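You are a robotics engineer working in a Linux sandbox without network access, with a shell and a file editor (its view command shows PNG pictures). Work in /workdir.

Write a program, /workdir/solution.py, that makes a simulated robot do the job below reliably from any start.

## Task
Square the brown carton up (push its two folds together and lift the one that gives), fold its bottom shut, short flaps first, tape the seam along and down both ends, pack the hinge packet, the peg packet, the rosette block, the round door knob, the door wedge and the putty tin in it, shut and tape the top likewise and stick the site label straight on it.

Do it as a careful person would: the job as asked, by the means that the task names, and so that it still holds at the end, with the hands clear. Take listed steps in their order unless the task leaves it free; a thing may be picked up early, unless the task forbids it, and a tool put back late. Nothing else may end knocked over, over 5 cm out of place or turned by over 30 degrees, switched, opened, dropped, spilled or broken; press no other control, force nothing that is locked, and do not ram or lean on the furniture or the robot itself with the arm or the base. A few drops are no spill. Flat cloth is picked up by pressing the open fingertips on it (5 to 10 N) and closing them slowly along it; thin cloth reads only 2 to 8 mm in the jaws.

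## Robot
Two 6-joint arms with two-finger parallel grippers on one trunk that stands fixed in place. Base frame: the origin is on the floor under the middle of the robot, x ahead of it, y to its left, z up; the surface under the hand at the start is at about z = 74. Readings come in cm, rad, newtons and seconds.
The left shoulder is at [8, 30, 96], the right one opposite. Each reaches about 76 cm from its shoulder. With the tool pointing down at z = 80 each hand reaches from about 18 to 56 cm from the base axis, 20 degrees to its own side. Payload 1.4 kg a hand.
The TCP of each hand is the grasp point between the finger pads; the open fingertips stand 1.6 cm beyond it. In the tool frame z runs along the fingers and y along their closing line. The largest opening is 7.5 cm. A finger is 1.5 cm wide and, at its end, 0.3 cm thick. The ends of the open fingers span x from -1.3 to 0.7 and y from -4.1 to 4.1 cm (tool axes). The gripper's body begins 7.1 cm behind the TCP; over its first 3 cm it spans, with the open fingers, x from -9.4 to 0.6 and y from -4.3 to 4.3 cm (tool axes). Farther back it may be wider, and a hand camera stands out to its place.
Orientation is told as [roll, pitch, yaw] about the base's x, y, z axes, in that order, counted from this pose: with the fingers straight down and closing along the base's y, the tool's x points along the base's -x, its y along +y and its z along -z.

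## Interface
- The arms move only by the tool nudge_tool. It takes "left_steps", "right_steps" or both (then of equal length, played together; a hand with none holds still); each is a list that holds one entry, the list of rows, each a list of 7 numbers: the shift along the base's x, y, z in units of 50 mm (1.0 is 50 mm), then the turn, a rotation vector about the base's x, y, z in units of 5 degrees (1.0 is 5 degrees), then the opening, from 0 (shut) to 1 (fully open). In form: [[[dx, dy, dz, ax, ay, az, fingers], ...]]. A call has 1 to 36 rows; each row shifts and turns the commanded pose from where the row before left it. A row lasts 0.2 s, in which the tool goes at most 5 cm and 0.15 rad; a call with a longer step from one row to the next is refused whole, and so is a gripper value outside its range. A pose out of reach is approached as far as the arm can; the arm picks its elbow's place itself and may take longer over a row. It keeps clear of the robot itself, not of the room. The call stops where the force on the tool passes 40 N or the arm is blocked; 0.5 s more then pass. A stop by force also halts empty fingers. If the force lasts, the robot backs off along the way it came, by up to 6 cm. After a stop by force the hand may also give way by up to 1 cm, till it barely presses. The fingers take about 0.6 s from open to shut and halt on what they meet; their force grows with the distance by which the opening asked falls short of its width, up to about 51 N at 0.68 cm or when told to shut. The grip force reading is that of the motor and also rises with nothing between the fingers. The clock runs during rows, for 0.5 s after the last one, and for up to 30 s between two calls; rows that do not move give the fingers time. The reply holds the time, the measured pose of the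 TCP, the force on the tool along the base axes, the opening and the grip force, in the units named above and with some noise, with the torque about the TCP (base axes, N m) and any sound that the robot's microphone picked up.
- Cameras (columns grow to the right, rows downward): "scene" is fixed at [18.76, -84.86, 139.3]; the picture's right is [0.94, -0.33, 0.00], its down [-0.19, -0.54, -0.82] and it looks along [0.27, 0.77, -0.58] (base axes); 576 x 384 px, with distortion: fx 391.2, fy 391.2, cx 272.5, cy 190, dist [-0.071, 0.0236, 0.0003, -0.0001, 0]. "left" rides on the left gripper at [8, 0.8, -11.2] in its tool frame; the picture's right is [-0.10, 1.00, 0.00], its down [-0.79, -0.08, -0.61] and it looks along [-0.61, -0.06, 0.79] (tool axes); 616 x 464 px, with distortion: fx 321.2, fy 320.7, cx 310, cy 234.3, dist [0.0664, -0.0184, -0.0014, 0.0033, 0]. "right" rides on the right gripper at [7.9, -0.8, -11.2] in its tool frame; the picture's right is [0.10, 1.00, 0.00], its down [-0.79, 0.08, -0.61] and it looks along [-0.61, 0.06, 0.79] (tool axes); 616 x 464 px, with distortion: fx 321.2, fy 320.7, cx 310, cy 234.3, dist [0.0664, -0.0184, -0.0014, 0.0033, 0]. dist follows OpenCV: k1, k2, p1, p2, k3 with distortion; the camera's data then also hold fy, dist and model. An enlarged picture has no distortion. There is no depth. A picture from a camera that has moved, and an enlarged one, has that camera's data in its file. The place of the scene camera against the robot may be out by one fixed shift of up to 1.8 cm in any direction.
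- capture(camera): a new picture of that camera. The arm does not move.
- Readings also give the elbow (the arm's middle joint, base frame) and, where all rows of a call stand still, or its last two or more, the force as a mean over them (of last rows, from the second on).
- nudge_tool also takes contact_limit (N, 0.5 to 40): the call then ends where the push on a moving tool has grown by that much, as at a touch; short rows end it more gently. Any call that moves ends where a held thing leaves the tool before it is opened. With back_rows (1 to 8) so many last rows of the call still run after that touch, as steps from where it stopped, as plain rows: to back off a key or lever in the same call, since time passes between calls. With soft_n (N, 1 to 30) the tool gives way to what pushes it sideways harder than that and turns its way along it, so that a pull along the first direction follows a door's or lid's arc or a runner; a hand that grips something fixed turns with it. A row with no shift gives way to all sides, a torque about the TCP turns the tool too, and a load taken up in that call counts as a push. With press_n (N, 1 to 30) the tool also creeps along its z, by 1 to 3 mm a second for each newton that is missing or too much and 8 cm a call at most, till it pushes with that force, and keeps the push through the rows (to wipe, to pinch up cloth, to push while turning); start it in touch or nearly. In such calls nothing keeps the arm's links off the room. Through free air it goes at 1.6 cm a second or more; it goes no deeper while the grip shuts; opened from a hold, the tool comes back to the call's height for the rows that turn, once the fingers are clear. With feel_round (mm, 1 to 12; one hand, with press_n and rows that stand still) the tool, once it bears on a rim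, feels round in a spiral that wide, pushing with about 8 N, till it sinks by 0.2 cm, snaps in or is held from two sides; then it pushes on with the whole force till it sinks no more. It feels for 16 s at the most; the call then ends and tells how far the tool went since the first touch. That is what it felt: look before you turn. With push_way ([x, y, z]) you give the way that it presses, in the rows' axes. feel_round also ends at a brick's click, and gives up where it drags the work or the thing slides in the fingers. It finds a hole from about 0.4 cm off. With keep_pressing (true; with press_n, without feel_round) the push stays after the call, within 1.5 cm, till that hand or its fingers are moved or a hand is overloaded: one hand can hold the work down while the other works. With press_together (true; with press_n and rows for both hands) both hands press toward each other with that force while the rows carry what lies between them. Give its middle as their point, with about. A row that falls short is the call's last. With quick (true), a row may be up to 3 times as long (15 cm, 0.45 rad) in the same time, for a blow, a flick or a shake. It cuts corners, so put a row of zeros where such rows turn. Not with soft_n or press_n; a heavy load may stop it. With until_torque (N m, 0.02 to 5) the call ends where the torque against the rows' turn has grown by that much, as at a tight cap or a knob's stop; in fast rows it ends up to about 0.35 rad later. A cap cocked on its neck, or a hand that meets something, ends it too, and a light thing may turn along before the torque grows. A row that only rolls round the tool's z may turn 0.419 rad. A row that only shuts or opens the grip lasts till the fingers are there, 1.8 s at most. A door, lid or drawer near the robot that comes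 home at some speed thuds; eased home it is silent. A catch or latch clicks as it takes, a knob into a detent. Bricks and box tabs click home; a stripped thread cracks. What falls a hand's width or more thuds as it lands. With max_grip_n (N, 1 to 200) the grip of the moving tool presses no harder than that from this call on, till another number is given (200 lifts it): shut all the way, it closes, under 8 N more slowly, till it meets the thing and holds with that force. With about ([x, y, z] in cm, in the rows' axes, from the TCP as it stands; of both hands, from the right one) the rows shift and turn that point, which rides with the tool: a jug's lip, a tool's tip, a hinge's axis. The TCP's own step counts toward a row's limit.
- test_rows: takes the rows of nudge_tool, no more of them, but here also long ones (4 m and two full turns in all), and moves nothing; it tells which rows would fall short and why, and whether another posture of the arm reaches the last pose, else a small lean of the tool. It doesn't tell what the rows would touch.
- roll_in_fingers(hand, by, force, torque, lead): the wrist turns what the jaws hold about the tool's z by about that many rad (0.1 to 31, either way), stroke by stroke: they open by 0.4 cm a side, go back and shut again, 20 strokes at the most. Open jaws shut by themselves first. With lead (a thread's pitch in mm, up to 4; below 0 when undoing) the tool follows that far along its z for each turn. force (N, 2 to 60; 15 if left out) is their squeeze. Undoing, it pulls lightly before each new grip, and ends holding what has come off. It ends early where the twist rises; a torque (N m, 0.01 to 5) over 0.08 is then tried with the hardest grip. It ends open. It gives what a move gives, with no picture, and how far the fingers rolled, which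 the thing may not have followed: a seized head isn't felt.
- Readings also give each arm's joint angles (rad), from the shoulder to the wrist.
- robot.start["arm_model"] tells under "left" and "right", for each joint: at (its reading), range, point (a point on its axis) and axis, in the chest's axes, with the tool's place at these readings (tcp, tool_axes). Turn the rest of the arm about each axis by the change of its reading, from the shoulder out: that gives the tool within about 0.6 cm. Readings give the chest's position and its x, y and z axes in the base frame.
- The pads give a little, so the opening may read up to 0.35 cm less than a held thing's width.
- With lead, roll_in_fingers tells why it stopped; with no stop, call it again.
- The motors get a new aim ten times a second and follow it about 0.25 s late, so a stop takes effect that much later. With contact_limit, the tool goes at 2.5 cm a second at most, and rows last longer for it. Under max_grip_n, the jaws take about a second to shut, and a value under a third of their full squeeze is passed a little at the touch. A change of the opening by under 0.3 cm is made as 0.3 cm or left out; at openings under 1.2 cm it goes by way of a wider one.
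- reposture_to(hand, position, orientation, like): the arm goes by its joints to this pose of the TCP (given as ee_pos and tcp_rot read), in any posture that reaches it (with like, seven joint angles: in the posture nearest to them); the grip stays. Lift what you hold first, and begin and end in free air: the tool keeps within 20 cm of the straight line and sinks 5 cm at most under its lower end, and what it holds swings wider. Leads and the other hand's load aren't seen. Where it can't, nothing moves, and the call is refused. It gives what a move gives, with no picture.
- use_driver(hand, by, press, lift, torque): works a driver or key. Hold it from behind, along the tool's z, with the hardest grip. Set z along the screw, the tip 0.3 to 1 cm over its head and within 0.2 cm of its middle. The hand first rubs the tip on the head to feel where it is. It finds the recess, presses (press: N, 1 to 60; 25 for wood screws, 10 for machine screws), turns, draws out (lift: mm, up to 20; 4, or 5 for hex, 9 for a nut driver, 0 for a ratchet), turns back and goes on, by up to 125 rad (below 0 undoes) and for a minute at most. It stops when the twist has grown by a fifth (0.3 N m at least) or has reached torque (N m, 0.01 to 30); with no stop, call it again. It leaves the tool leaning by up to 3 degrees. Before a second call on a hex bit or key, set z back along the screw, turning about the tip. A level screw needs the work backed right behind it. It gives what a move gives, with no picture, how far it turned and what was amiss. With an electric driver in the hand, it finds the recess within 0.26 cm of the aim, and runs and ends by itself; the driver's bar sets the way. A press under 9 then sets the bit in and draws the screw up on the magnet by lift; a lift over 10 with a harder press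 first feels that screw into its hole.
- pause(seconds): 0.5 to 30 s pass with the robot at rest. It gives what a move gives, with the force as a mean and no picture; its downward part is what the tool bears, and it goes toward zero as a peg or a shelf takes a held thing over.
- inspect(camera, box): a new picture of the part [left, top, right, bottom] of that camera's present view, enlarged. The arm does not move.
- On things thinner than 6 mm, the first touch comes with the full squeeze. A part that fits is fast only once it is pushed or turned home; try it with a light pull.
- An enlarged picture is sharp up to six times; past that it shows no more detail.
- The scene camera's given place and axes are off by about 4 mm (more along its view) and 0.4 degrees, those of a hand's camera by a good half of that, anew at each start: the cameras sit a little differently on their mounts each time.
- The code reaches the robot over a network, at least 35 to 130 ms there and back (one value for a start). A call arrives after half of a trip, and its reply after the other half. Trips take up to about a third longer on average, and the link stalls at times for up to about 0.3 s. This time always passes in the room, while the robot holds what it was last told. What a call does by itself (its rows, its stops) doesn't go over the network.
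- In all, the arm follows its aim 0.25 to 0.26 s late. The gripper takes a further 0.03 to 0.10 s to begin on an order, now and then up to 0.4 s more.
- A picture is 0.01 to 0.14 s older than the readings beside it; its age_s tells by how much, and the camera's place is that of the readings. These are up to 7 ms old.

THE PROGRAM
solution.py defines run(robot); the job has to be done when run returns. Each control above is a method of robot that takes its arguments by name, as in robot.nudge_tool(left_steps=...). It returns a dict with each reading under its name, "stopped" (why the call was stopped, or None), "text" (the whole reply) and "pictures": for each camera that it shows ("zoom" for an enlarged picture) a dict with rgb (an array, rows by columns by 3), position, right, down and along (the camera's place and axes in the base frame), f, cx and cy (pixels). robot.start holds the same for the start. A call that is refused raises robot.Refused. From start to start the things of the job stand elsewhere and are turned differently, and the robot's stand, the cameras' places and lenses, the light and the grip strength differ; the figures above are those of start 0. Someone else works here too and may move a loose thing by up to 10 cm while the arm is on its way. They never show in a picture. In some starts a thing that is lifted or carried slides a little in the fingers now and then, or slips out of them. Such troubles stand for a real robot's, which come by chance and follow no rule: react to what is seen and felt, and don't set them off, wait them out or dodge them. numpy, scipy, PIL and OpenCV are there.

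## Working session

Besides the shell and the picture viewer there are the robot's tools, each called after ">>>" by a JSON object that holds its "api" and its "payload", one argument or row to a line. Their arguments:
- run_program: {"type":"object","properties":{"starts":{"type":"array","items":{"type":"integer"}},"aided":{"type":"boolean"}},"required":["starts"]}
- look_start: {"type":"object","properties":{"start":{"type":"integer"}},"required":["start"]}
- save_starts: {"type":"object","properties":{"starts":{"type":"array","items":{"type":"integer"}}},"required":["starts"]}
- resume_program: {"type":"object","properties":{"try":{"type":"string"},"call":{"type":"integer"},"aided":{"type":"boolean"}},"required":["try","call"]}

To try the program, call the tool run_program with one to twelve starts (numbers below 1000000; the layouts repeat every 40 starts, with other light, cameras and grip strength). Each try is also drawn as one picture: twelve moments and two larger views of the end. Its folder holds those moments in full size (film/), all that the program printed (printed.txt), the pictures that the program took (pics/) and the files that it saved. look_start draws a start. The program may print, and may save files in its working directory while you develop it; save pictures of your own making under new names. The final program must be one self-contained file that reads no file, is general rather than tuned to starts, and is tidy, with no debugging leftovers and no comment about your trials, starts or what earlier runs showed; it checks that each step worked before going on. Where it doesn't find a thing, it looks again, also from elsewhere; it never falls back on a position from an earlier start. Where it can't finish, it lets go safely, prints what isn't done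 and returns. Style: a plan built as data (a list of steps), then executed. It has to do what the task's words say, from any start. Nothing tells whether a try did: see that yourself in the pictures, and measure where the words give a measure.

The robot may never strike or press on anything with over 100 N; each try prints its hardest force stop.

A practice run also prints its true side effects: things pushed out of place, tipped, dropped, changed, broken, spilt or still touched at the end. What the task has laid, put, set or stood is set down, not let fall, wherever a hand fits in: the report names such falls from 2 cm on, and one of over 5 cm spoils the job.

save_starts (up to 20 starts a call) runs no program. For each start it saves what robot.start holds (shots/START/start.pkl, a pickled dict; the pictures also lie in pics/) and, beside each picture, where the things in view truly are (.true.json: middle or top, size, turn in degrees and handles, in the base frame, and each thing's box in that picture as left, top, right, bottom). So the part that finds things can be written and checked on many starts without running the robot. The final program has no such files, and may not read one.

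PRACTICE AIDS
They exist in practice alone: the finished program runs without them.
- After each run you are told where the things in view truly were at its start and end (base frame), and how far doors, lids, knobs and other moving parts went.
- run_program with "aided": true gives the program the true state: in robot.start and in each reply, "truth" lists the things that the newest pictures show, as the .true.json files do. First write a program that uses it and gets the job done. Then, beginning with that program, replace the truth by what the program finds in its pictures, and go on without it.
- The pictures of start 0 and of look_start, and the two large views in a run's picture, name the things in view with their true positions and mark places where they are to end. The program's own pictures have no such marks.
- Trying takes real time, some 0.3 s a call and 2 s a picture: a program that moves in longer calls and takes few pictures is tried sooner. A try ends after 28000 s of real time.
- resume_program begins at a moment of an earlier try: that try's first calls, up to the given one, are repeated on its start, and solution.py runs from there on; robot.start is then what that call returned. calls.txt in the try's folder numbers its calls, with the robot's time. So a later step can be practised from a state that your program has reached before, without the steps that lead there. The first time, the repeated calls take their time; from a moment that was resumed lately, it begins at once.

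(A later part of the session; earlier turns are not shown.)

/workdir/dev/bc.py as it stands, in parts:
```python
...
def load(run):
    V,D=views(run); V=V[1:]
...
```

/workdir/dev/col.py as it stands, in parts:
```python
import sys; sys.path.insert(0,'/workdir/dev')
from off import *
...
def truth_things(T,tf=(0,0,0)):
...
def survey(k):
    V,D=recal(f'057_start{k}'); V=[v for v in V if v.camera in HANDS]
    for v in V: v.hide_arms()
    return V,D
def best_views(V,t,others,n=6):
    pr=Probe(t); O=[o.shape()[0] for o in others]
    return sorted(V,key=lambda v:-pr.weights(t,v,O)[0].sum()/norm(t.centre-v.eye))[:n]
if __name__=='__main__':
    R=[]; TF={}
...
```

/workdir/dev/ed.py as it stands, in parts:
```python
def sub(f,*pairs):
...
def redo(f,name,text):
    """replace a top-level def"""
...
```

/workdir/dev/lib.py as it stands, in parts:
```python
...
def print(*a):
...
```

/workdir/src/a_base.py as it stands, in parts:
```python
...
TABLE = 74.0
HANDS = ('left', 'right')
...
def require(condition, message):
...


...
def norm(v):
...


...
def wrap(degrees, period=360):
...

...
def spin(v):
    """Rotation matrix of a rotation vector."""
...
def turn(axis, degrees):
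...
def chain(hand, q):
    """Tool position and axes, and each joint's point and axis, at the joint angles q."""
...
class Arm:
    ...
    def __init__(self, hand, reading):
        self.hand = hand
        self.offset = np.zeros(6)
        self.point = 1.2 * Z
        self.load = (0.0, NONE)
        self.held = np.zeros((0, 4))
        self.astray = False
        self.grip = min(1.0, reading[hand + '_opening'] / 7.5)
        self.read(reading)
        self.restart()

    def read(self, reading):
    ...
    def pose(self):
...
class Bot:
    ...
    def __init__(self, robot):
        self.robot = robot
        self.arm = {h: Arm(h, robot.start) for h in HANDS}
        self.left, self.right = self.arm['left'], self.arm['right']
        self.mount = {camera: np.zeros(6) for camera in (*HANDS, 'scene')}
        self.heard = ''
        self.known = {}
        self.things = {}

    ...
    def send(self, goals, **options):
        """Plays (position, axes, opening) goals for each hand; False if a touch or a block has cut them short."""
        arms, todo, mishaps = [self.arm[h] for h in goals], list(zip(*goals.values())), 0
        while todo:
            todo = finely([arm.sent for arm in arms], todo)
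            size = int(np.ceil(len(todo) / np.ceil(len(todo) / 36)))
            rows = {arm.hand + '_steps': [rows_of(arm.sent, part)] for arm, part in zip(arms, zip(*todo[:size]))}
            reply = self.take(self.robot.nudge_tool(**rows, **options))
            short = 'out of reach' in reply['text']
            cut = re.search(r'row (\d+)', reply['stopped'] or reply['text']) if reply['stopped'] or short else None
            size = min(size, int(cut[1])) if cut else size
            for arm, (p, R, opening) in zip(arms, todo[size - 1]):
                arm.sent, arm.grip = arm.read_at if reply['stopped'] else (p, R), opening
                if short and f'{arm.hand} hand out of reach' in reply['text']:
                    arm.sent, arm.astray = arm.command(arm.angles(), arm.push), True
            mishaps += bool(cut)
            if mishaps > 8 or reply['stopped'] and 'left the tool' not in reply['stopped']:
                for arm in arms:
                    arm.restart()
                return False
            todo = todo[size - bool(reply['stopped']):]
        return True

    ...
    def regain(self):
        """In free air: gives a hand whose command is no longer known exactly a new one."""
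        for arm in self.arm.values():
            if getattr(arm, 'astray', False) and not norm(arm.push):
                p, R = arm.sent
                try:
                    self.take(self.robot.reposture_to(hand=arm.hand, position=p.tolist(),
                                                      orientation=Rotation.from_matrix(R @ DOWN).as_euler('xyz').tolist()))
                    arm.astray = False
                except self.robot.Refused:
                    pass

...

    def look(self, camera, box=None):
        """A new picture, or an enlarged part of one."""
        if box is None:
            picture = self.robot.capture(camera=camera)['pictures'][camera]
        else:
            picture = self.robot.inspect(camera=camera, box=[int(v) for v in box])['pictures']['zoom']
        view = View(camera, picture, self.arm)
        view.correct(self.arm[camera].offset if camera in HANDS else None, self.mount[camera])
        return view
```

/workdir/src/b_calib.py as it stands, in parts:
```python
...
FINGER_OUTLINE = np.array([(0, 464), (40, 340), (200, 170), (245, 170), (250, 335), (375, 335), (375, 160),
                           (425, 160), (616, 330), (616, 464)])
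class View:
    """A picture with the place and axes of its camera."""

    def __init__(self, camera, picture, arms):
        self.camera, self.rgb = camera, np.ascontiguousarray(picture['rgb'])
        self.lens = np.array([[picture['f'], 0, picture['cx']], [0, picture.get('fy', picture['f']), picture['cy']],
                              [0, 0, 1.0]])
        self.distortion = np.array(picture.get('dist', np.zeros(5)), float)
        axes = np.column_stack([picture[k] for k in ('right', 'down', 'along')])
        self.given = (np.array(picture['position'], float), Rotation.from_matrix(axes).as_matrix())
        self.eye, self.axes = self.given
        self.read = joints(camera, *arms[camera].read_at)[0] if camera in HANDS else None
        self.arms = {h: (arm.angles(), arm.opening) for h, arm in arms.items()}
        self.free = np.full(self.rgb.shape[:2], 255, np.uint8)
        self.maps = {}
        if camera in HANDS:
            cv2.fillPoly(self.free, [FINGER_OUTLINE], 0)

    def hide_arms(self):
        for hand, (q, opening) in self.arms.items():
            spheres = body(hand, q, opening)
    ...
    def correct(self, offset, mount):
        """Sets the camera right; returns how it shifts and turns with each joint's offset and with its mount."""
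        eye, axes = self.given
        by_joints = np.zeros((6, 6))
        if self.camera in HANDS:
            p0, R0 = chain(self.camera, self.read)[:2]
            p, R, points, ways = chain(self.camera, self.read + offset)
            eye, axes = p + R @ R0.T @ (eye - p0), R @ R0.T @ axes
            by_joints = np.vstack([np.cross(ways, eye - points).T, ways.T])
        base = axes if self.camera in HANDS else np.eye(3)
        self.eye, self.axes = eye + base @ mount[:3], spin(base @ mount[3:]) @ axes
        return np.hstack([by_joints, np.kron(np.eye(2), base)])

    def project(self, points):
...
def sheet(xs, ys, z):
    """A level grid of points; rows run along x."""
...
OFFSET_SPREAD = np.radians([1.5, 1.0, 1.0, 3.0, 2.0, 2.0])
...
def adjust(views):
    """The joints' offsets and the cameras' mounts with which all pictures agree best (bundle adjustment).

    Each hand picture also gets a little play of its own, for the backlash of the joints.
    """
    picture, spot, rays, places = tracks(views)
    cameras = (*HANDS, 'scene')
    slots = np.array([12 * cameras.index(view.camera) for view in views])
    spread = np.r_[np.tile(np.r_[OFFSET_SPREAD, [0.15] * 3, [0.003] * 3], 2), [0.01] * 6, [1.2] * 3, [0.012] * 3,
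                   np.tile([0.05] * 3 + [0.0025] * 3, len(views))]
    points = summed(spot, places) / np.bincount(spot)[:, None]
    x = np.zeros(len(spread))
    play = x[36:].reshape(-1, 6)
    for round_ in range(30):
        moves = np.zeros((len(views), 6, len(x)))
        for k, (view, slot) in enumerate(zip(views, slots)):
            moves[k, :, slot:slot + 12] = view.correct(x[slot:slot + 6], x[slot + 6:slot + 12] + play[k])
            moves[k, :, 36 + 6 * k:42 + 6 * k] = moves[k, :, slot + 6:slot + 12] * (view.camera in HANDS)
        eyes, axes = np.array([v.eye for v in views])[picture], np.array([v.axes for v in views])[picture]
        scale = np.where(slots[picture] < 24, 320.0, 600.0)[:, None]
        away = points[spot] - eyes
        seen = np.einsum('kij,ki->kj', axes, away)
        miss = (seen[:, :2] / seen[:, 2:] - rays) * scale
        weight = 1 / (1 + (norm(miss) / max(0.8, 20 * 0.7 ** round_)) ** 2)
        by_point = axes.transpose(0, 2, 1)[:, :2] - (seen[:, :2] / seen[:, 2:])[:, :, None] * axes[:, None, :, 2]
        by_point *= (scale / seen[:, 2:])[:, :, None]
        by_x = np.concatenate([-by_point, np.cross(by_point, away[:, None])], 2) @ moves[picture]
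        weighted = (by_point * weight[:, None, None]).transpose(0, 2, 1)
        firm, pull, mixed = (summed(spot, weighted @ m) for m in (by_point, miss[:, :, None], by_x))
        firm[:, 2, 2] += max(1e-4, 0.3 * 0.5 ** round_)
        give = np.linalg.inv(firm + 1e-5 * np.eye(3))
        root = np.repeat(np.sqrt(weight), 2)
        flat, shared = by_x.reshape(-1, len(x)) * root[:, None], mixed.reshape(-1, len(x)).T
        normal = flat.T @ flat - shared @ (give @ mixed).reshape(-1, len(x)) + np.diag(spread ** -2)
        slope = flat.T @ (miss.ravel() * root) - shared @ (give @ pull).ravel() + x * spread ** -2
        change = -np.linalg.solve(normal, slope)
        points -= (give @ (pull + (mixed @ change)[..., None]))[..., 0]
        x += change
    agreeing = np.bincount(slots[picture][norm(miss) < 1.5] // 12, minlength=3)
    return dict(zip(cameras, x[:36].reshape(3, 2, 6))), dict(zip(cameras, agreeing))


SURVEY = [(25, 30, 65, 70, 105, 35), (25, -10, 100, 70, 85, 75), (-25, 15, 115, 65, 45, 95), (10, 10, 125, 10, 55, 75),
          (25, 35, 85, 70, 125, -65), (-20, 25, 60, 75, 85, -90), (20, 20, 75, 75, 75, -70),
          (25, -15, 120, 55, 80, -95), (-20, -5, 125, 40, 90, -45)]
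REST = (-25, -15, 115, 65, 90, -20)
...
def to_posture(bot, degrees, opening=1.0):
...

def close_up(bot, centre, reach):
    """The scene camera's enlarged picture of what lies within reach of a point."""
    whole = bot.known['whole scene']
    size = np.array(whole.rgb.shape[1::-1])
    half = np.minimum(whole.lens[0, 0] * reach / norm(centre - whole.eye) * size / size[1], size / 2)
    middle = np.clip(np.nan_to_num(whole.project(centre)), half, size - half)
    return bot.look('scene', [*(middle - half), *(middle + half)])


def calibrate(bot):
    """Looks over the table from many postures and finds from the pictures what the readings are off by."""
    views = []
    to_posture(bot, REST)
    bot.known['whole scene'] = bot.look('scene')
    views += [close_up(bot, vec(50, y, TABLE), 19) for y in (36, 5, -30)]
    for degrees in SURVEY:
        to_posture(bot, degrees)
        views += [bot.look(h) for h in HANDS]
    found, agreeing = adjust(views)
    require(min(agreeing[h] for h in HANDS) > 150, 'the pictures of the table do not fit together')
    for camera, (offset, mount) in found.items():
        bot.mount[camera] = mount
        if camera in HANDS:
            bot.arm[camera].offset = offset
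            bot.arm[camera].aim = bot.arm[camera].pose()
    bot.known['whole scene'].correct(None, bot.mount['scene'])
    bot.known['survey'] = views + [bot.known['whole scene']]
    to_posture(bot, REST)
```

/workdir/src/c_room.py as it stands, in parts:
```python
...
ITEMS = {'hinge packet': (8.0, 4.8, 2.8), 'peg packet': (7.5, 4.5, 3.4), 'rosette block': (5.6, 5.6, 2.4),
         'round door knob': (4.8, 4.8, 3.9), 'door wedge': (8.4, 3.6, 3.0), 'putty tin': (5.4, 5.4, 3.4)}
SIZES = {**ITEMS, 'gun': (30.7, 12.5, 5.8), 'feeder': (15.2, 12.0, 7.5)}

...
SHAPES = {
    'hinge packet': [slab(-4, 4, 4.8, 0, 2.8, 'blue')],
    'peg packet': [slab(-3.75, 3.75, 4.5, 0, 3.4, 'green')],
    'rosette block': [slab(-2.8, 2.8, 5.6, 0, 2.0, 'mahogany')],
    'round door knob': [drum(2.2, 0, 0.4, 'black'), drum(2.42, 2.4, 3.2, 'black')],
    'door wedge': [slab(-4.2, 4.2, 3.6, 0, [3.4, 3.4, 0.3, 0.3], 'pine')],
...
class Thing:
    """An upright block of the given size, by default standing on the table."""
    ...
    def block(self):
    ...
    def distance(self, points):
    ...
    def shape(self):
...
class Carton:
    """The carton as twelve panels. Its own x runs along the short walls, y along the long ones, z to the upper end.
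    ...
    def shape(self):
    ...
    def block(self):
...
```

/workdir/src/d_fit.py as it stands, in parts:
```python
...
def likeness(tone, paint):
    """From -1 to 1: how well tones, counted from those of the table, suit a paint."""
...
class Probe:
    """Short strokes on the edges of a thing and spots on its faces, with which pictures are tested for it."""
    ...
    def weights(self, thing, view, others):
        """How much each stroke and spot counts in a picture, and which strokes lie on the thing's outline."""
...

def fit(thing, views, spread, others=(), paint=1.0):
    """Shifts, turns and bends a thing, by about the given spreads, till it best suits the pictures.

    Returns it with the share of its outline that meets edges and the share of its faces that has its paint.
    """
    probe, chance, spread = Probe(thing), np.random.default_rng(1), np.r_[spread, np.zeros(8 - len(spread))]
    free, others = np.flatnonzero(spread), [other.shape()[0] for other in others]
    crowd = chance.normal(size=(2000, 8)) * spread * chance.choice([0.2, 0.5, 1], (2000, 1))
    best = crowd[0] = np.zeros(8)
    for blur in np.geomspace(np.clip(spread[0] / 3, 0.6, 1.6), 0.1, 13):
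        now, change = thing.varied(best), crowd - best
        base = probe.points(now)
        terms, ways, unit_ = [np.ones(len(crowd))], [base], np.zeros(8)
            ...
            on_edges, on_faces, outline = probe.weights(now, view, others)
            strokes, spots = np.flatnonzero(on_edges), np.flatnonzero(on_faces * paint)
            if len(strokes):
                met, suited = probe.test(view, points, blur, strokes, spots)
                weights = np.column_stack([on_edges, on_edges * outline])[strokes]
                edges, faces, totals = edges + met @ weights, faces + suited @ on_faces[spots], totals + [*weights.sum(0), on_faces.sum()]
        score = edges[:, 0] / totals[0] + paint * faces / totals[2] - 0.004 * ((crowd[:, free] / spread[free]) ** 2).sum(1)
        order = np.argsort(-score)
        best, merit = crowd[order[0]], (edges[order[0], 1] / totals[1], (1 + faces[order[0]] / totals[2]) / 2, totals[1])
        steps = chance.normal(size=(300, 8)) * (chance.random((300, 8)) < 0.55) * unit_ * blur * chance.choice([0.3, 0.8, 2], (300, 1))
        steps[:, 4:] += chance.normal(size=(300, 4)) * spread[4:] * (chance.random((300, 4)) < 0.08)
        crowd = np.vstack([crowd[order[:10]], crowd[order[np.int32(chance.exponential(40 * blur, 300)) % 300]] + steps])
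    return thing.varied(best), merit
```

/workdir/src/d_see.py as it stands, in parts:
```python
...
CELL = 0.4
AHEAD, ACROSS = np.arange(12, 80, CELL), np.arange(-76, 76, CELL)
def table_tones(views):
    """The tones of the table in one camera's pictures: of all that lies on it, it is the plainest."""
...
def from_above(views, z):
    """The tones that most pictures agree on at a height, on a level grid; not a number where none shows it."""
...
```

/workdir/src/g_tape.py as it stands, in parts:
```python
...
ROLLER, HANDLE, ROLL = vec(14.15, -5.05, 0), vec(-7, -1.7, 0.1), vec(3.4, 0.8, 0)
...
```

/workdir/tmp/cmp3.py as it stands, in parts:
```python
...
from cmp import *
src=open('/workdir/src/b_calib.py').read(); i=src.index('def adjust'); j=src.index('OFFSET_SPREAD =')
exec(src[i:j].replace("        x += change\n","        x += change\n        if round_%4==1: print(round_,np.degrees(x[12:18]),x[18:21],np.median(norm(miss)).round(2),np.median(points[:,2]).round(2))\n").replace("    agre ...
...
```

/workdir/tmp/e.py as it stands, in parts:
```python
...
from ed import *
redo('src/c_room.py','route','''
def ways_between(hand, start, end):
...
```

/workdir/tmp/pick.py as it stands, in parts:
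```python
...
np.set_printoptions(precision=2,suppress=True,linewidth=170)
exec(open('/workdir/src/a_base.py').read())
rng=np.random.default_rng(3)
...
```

View /workdir/tmp/m.png

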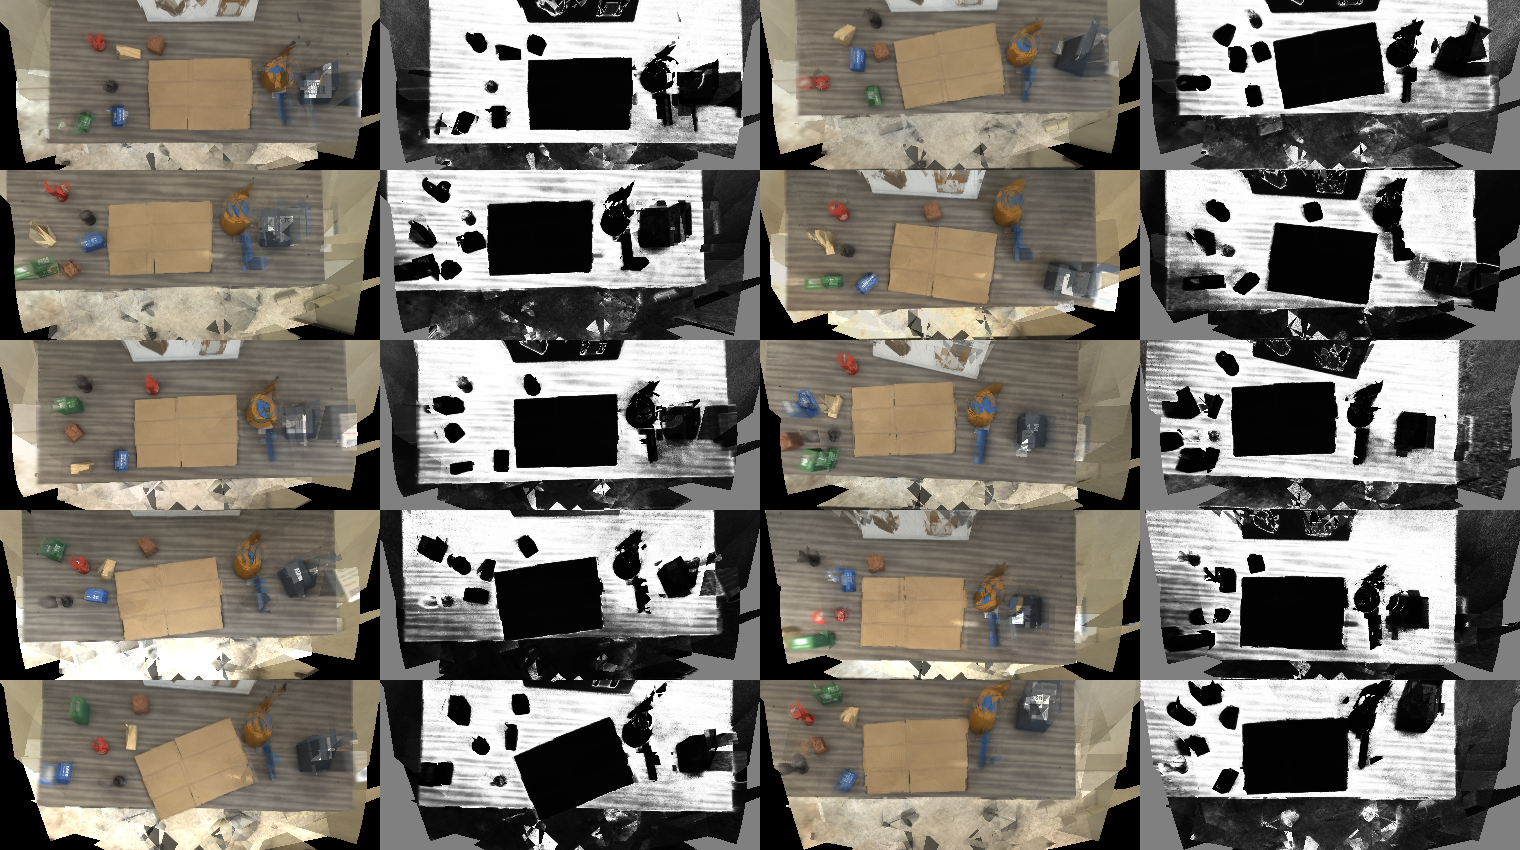

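```bash
cd /workdir && cp src/b_calib.py src_old1/b_calib_scene.py && python3 - <<'E'
import sys; sys.path.insert(0,'/workdir/dev')
from ed import *
f='src/b_calib.py'
sub(f,'''    """A picture with the place and axes of its camera."""

    def __init__(self, camera, picture, arms):
        self.camera, self.rgb = camera, np.ascontiguousarray(picture['rgb'])''','''    """A picture from a hand, with the place and axes of its camera."""

    def __init__(self, camera, picture, arms):
        self.camera, self.rgb, self.table = camera, np.ascontiguousarray(picture['rgb']), arms[camera].table''',
"[0] if camera in HANDS else None","[0]",
'''        if camera in HANDS:
            cv2.fillPoly(self.free, [FINGER_OUTLINE], 0)
''','''        cv2.fillPoly(self.free, [FINGER_OUTLINE], 0)
        self.correct(arms[camera].offset, arms[camera].mount)
        self.hide_arms()
''','''        eye, axes = self.given
        by_joints = np.zeros((6, 6))
        if self.camera in HANDS:
            p0, R0 = chain(self.camera, self.read)[:2]
            p, R, points, ways = chain(self.camera, self.read + offset)
            eye, axes = p + R @ R0.T @ (eye - p0), R @ R0.T @ axes
            by_joints = np.vstack([np.cross(ways, eye - points).T, ways.T])
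        base = axes if self.camera in HANDS else np.eye(3)
        self.eye, self.axes = eye + base @ mount[:3], spin(base @ mount[3:]) @ axes
        return np.hstack([by_joints, np.kron(np.eye(2), base)])
''','''        p0, R0 = chain(self.camera, self.read)[:2]
        p, R, points, ways = chain(self.camera, self.read + offset)
        eye, axes = p + R @ R0.T @ (self.given[0] - p0), R @ R0.T @ self.given[1]
        self.eye, self.axes = eye + axes @ mount[:3], spin(axes @ mount[3:]) @ axes
        return np.hstack([np.vstack([np.cross(ways, eye - points).T, ways.T]), np.kron(np.eye(2), axes)])
''','''    cameras = (*HANDS, 'scene')
    slots = np.array([12 * cameras.index(view.camera) for view in views])
    spread = np.r_[np.tile(np.r_[OFFSET_SPREAD, [0.15] * 3, [0.003] * 3], 2), [0.01] * 6, [1.2] * 3, [0.012] * 3,
                   np.tile([0.05] * 3 + [0.0025] * 3, len(views))]''','''    slots = np.array([12 * HANDS.index(view.camera) for view in views])
    spread = np.r_[np.tile(np.r_[OFFSET_SPREAD, 0.15, 0.15, 0.4, [0.003] * 3], 2), np.tile([0.05] * 3 + [0.0025] * 3, len(views))]''',
"x[36:]","x[24:]","36 + 6 * k:42 + 6 * k] = moves[k, :, slot + 6:slot + 12] * (view.camera in HANDS)","24 + 6 * k:30 + 6 * k] = moves[k, :, slot + 6:slot + 12]",
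"        scale = np.where(slots[picture] < 24, 320.0, 600.0)[:, None]\n","","- rays) * scale","- rays) * 320","(scale / seen[:, 2:])","(320 / seen[:, 2:])",
'''minlength=3)
    return dict(zip(cameras, x[:36].reshape(3, 2, 6))), dict(zip(cameras, agreeing))''','''minlength=2)
    return x[:24].reshape(2, 2, 6), agreeing.min()''',
'''(25, -15, 120, 55, 80, -95), (-20, -5, 125, 40, 90, -45)]''','''(25, -15, 120, 55, 80, -95), (-20, -5, 125, 40, 90, -45), (-40, 10, 80, 65, 85, -25), (-45, -5, 95, 82, 90, -45)]''')
redo(f,'close_up','')
redo(f,'calibrate','''
def calibrate(bot):
    """Looks over the table from many postures and finds from the pictures what the readings are off by."""
    views = []
    to_posture(bot, REST)
    for degrees in SURVEY:
        to_posture(bot, degrees)
        views += [bot.look(h) for h in HANDS]
    found, agreeing = adjust(views)
    require(agreeing > 150, 'the pictures of the table do not fit together')
    for arm, (offset, mount) in zip(bot.arm.values(), found):
        own = [view for view in views if view.camera == arm.hand]
        arm.offset, arm.mount, arm.table = offset, mount, table_tones(own)
        arm.aim = arm.pose()
        for view in own:
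            view.table = arm.table
    bot.known['survey'] = views
    to_posture(bot, REST)
''')
s=open('/workdir/'+f).read().replace('\n\n\n\n\n\ndef calibrate','\n\n\ndef calibrate'); open('/workdir/'+f,'w').write(s)
f='src/a_base.py'
sub(f,"        self.offset = np.zeros(6)\n","        self.offset, self.mount, self.table = np.zeros(6), np.zeros(6), None\n","        self.mount = {camera: np.zeros(6) for camera in (*HANDS, 'scene')}\n","","getattr(arm, 'astray', False)","arm.astray")
s=open('/workdir/'+f).read(); i=s.index('    def look(self, camera, box=None)')
open('/workdir/'+f,'w').write(s[:i]+'''    def look(self, hand):
        return View(hand, self.robot.capture(camera=hand)['pictures'][hand], self.arm)
''')
sub('src/d_fit.py','''    Returns it with the share of its outline that meets edges and the share of its faces that has its paint.
''','''    Returns it with its merit, which is above 0 where enough of its outline shows as edges and of its faces in their paint.
''','''        best, merit = crowd[order[0]], (edges[order[0], 1] / totals[1], (1 + faces[order[0]] / totals[2]) / 2, totals[1])
''','''        best, merit = crowd[order[0]], Merit(edges[order[0], 1] / totals[1], (1 + faces[order[0]] / totals[2]) / 2, totals[1])
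''','def fit(thing','''class Merit(float):
    def __new__(cls, edges, paint, length):
        merit = float.__new__(cls, min(edges - 0.22, (paint - 0.45) / 2, (length - 8) / 40) + 0.1 * (edges + paint - 1))
        merit.parts = np.round([edges, paint, length], 2)
        return merit


def fit(thing''')
E
cat >> src/d_see.py <<'E'


def patches(top, paint, size, allowed=True, count=1):
    """The middles of the patches of a view from above that best suit a paint."""
    like = cv2.GaussianBlur(np.nan_to_num(likeness(top, paint), nan=-1).astype(np.float32), (0, 0), size / 3 / CELL) - 3 * ~np.asarray(allowed)
    grid = sheet(AHEAD, ACROSS, TABLE)
    for _ in range(count):
        middle = grid[np.unravel_index(like.argmax(), like.shape)]
        like[norm(grid - middle) < size + 2] = -9
        yield middle


def best_fit(guesses, views, spread, others=()):
    """The best of the fits from several first guesses, each in the pictures that show it best."""
    faces, fits = [other.shape()[0] for other in others], []
    for guess in guesses:
        probe = Probe(guess)
        best = sorted(views, key=lambda view: -probe.weights(guess, view, faces)[0].sum() / norm(guess.centre - view.eye))
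        fits.append(fit(guess, best[:5], spread, others))
    return max(fits, key=lambda found: found[1])


def seek(name, views, others):
    """Finds a thing anywhere on the table by its paint; returns it with the merit of its fit."""
    grid = sheet(AHEAD, ACROSS, TABLE)
    allowed = (grid[..., 0] < 76) & np.all([grid[..., 0] > 0] + [other.block().distance(grid) > 0.5 for other in others], 0)
    if name == 'carton':
        guesses = [Carton(p, 8, -90, -88) for p in patches(from_above(views, TABLE + 1), 'card', 22, grid[..., 0] > 30)]
    elif name == 'gun':
        guesses = [Thing(SIZES[name], p - turn(Z, yaw) @ ROLL, yaw, name=name)
                   for p in patches(from_above(views, TABLE + 4), 'orange', 9, allowed) for yaw in (0, 90, 180, -90)]
    elif name == 'feeder':
        places = patches(from_above(views, TABLE + 7.5), 'white', 8, allowed & (grid[..., 1] < -20) & (np.abs(grid[..., 0] - 46) < 22), 3)
        guesses = [Thing(SIZES[name], p, yaw, name=name) for p in places for yaw in (-20, 15)]
    else:
        places = patches(from_above(views, TABLE + 2.3), SHAPES[name][0][2][0], 4, allowed, 2)
        guesses = [Thing(SIZES[name], p, yaw, name=name) for p in places for yaw in range(0, TURNS[name], 90) or [0]]
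    return best_fit(guesses, views, [2, 2, 25 * bool(TURNS.get(name, 1))], others)


def table_edges(views):
    """How near the table comes to the robot, and how far it goes to the right."""
    bare = np.nan_to_num(likeness(from_above(views, TABLE), 'table'), nan=-1) > 0
    strips = [bare[:, np.abs(ACROSS - y) < 10].mean(1) for y in (-35, 35)]
    front = np.mean([AHEAD[np.argmax(np.convolve(strip, [1] * 8 + [-1] * 8, 'same')[:75])] for strip in strips])
    strip = bare[(AHEAD > front + 2) & (AHEAD < 70)].mean(0)
    return front, ACROSS[np.argmax(np.convolve(strip, [1] * 8 + [-1] * 8, 'same')[:85])]
E
python3 - <<'E'
import sys; sys.path.insert(0,'/workdir/dev')
from ed import *
sub('src/c_room.py',"SIZES = {**ITEMS,","TURNS = {'hinge packet': 180, 'peg packet': 180, 'rosette block': 90, 'round door knob': 0, 'door wedge': 360, 'putty tin': 0}\nSIZES = {**ITEMS,")
sub('dev/col.py',"    for v in V: v.hide_arms()\n","""    for v in V: v.hide_arms()
    for h in HANDS:
        t=table_tones([v for v in V if v.camera==h])
        for v in V:
            if v.camera==h: v.table=t
""")
E
cat > tmp/a.py <<'E'
import sys; sys.path.insert(0,'/workdir/dev')
from col import *
TF=pickle.load(open('/workdir/tmp/tf.pkl','rb'))
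for k in map(int,sys.argv[1:]):
    V,D=survey(k); T=truth_things(D['truth'],TF[k]); F={}; t0=time.process_time(); s=''
    for n in ('carton','gun','feeder',*ITEMS):
        f,m=seek(n,V,list(F.values())); F[n]=f
        e=norm(f.centre-T[n].centre); a=wrap(f.yaw-T[n].yaw,TURNS.get(n,360) or 1e-3)
        s+=f' {n[:3]} {e:.1f},{a:.0f} [{m.parts[0]:.2f} {m.parts[1]:.2f}]'+'!!'*int(e>1.2 or abs(a)>6)
    print(k,np.round(table_edges(V),1),round(time.process_time()-t0),s)
E
export OMP_NUM_THREADS=1; python3 tmp/a.py 0 1 2 3 4 & python3 tmp/a.py 5 6 7 8 9; wait
```

```text
5 [ 24.  -51.2] 20  car 0.0,0 [0.63 0.97] gun 0.2,-1 [0.46 0.79] fee 0.3,1 [0.52 0.78] hin 0.0,0 [0.66 0.78] peg 0.2,-1 [0.50 0.75] ros 1.7,-1 [0.58 0.76]!! rou 33.1,0 [0.16 0.94]!! doo 0.2,-1 [0.60 0.76] put 0.2,0 [0.66 0.65]
6 [ 29.  -58.8] 19  car 0.1,-0 [0.65 0.90] gun 0.0,3 [0.48 0.78] fee 0.5,0 [0.44 0.80] hin 0.3,-0 [0.77 0.85] peg 0.4,-0 [0.77 0.70] ros 0.1,-1 [0.73 0.73] rou 49.2,0 [0.05 0.89]!! doo 93.7,20 [0.14 0.78]!! put 0.3,0 [0.75 0.54]
7 [ 19.2 -50. ] 18  car 0.0,-0 [0.58 0.97] gun 0.4,-0 [0.40 0.76] fee 0.3,-1 [0.51 0.68] hin 0.0,-0 [0.76 0.82] peg 0.5,1 [0.46 0.75] ros 0.1,-0 [0.64 0.74] rou 57.6,-0 [0.07 0.86]!! doo 2.4,-50 [0.31 0.64]!! put 0.1,-0 [0.55 0.52]
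8 [ 28.2 -65.2] 21  car 0.0,0 [0.67 0.97] gun 0.4,-0 [0.45 0.75] fee 0.4,1 [0.45 0.86] hin 0.2,-0 [0.64 0.86] peg 0.2,0 [0.48 0.83] ros 0.4,-1 [0.40 0.75] rou 34.8,-0 [0.06 0.83]!! doo 0.3,1 [0.57 0.79] put 0.2,-0 [0.57 0.59]
9 [ 32.2 -50.4] 21  car 0.1,-0 [0.42 0.99] gun 0.8,2 [0.36 0.73] fee 1.2,-2 [0.43 0.88] hin 0.4,1 [0.41 0.77] peg 0.4,-0 [0.65 0.77] ros 0.6,0 [0.44 0.73] rou 0.7,-0 [0.47 0.56] doo 43.8,120 [0.10 0.59]!! put 0.8,-0 [0.52 0.62]
0 [ 22.8 -68.8] 20  car 0.1,0 [0.67 0.98] gun 0.3,-1 [0.41 0.76] fee 0.2,2 [0.32 0.78] hin 0.1,0 [0.57 0.82] peg 0.2,-1 [0.58 0.79] ros 0.1,-0 [0.64 0.81] rou 0.1,0 [0.60 0.60] doo 0.0,1 [0.67 0.80] put 0.1,0 [0.63 0.66]
1 [ 34.  -65.2] 20  car 0.0,-0 [0.68 0.96] gun 0.3,2 [0.40 0.76] fee 1.2,-0 [0.46 0.94] hin 0.1,0 [0.59 0.89] peg 0.2,-0 [0.62 0.83] ros 0.2,0 [0.57 0.80] rou 64.6,-0 [0.06 0.91]!! doo 0.2,-0 [0.50 0.76] put 0.2,-0 [0.47 0.69]
2 [ 32.4 -53.6] 20  car 0.0,0 [0.55 0.97] gun 0.3,-0 [0.49 0.79] fee 0.2,1 [0.48 0.77] hin 0.2,-0 [0.53 0.88] peg 0.5,-0 [0.58 0.70] ros 0.3,0 [0.51 0.68] rou 0.3,0 [0.61 0.63] doo 0.9,-2 [0.29 0.63] put 0.6,0 [0.60 0.61]
3 [ 25.8 -58.4] 22  car 0.0,0 [0.65 0.98] gun 0.3,2 [0.33 0.77] fee 0.5,-1 [0.46 0.89] hin 0.4,-1 [0.81 0.84] peg 0.5,-0 [0.68 0.79] ros 0.3,-3 [0.37 0.78] rou 44.9,-0 [0.11 0.83]!! doo 118.0,-81 [0.09 0.89]!! put 0.5,-0 [0.40 0.71]
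4 [ 23.8 -62.8] 21  car 0.0,0 [0.66 0.97] gun 0.3,2 [0.41 0.80] fee 1.1,1 [0.41 0.85] hin 0.2,1 [0.74 0.92] peg 0.3,-1 [0.40 0.79] ros 0.2,-0 [0.47 0.75] rou 80.2,-0 [0.07 0.86]!! doo 0.3,1 [0.58 0.70] put 0.4,-0 [0.42 0.66]
```

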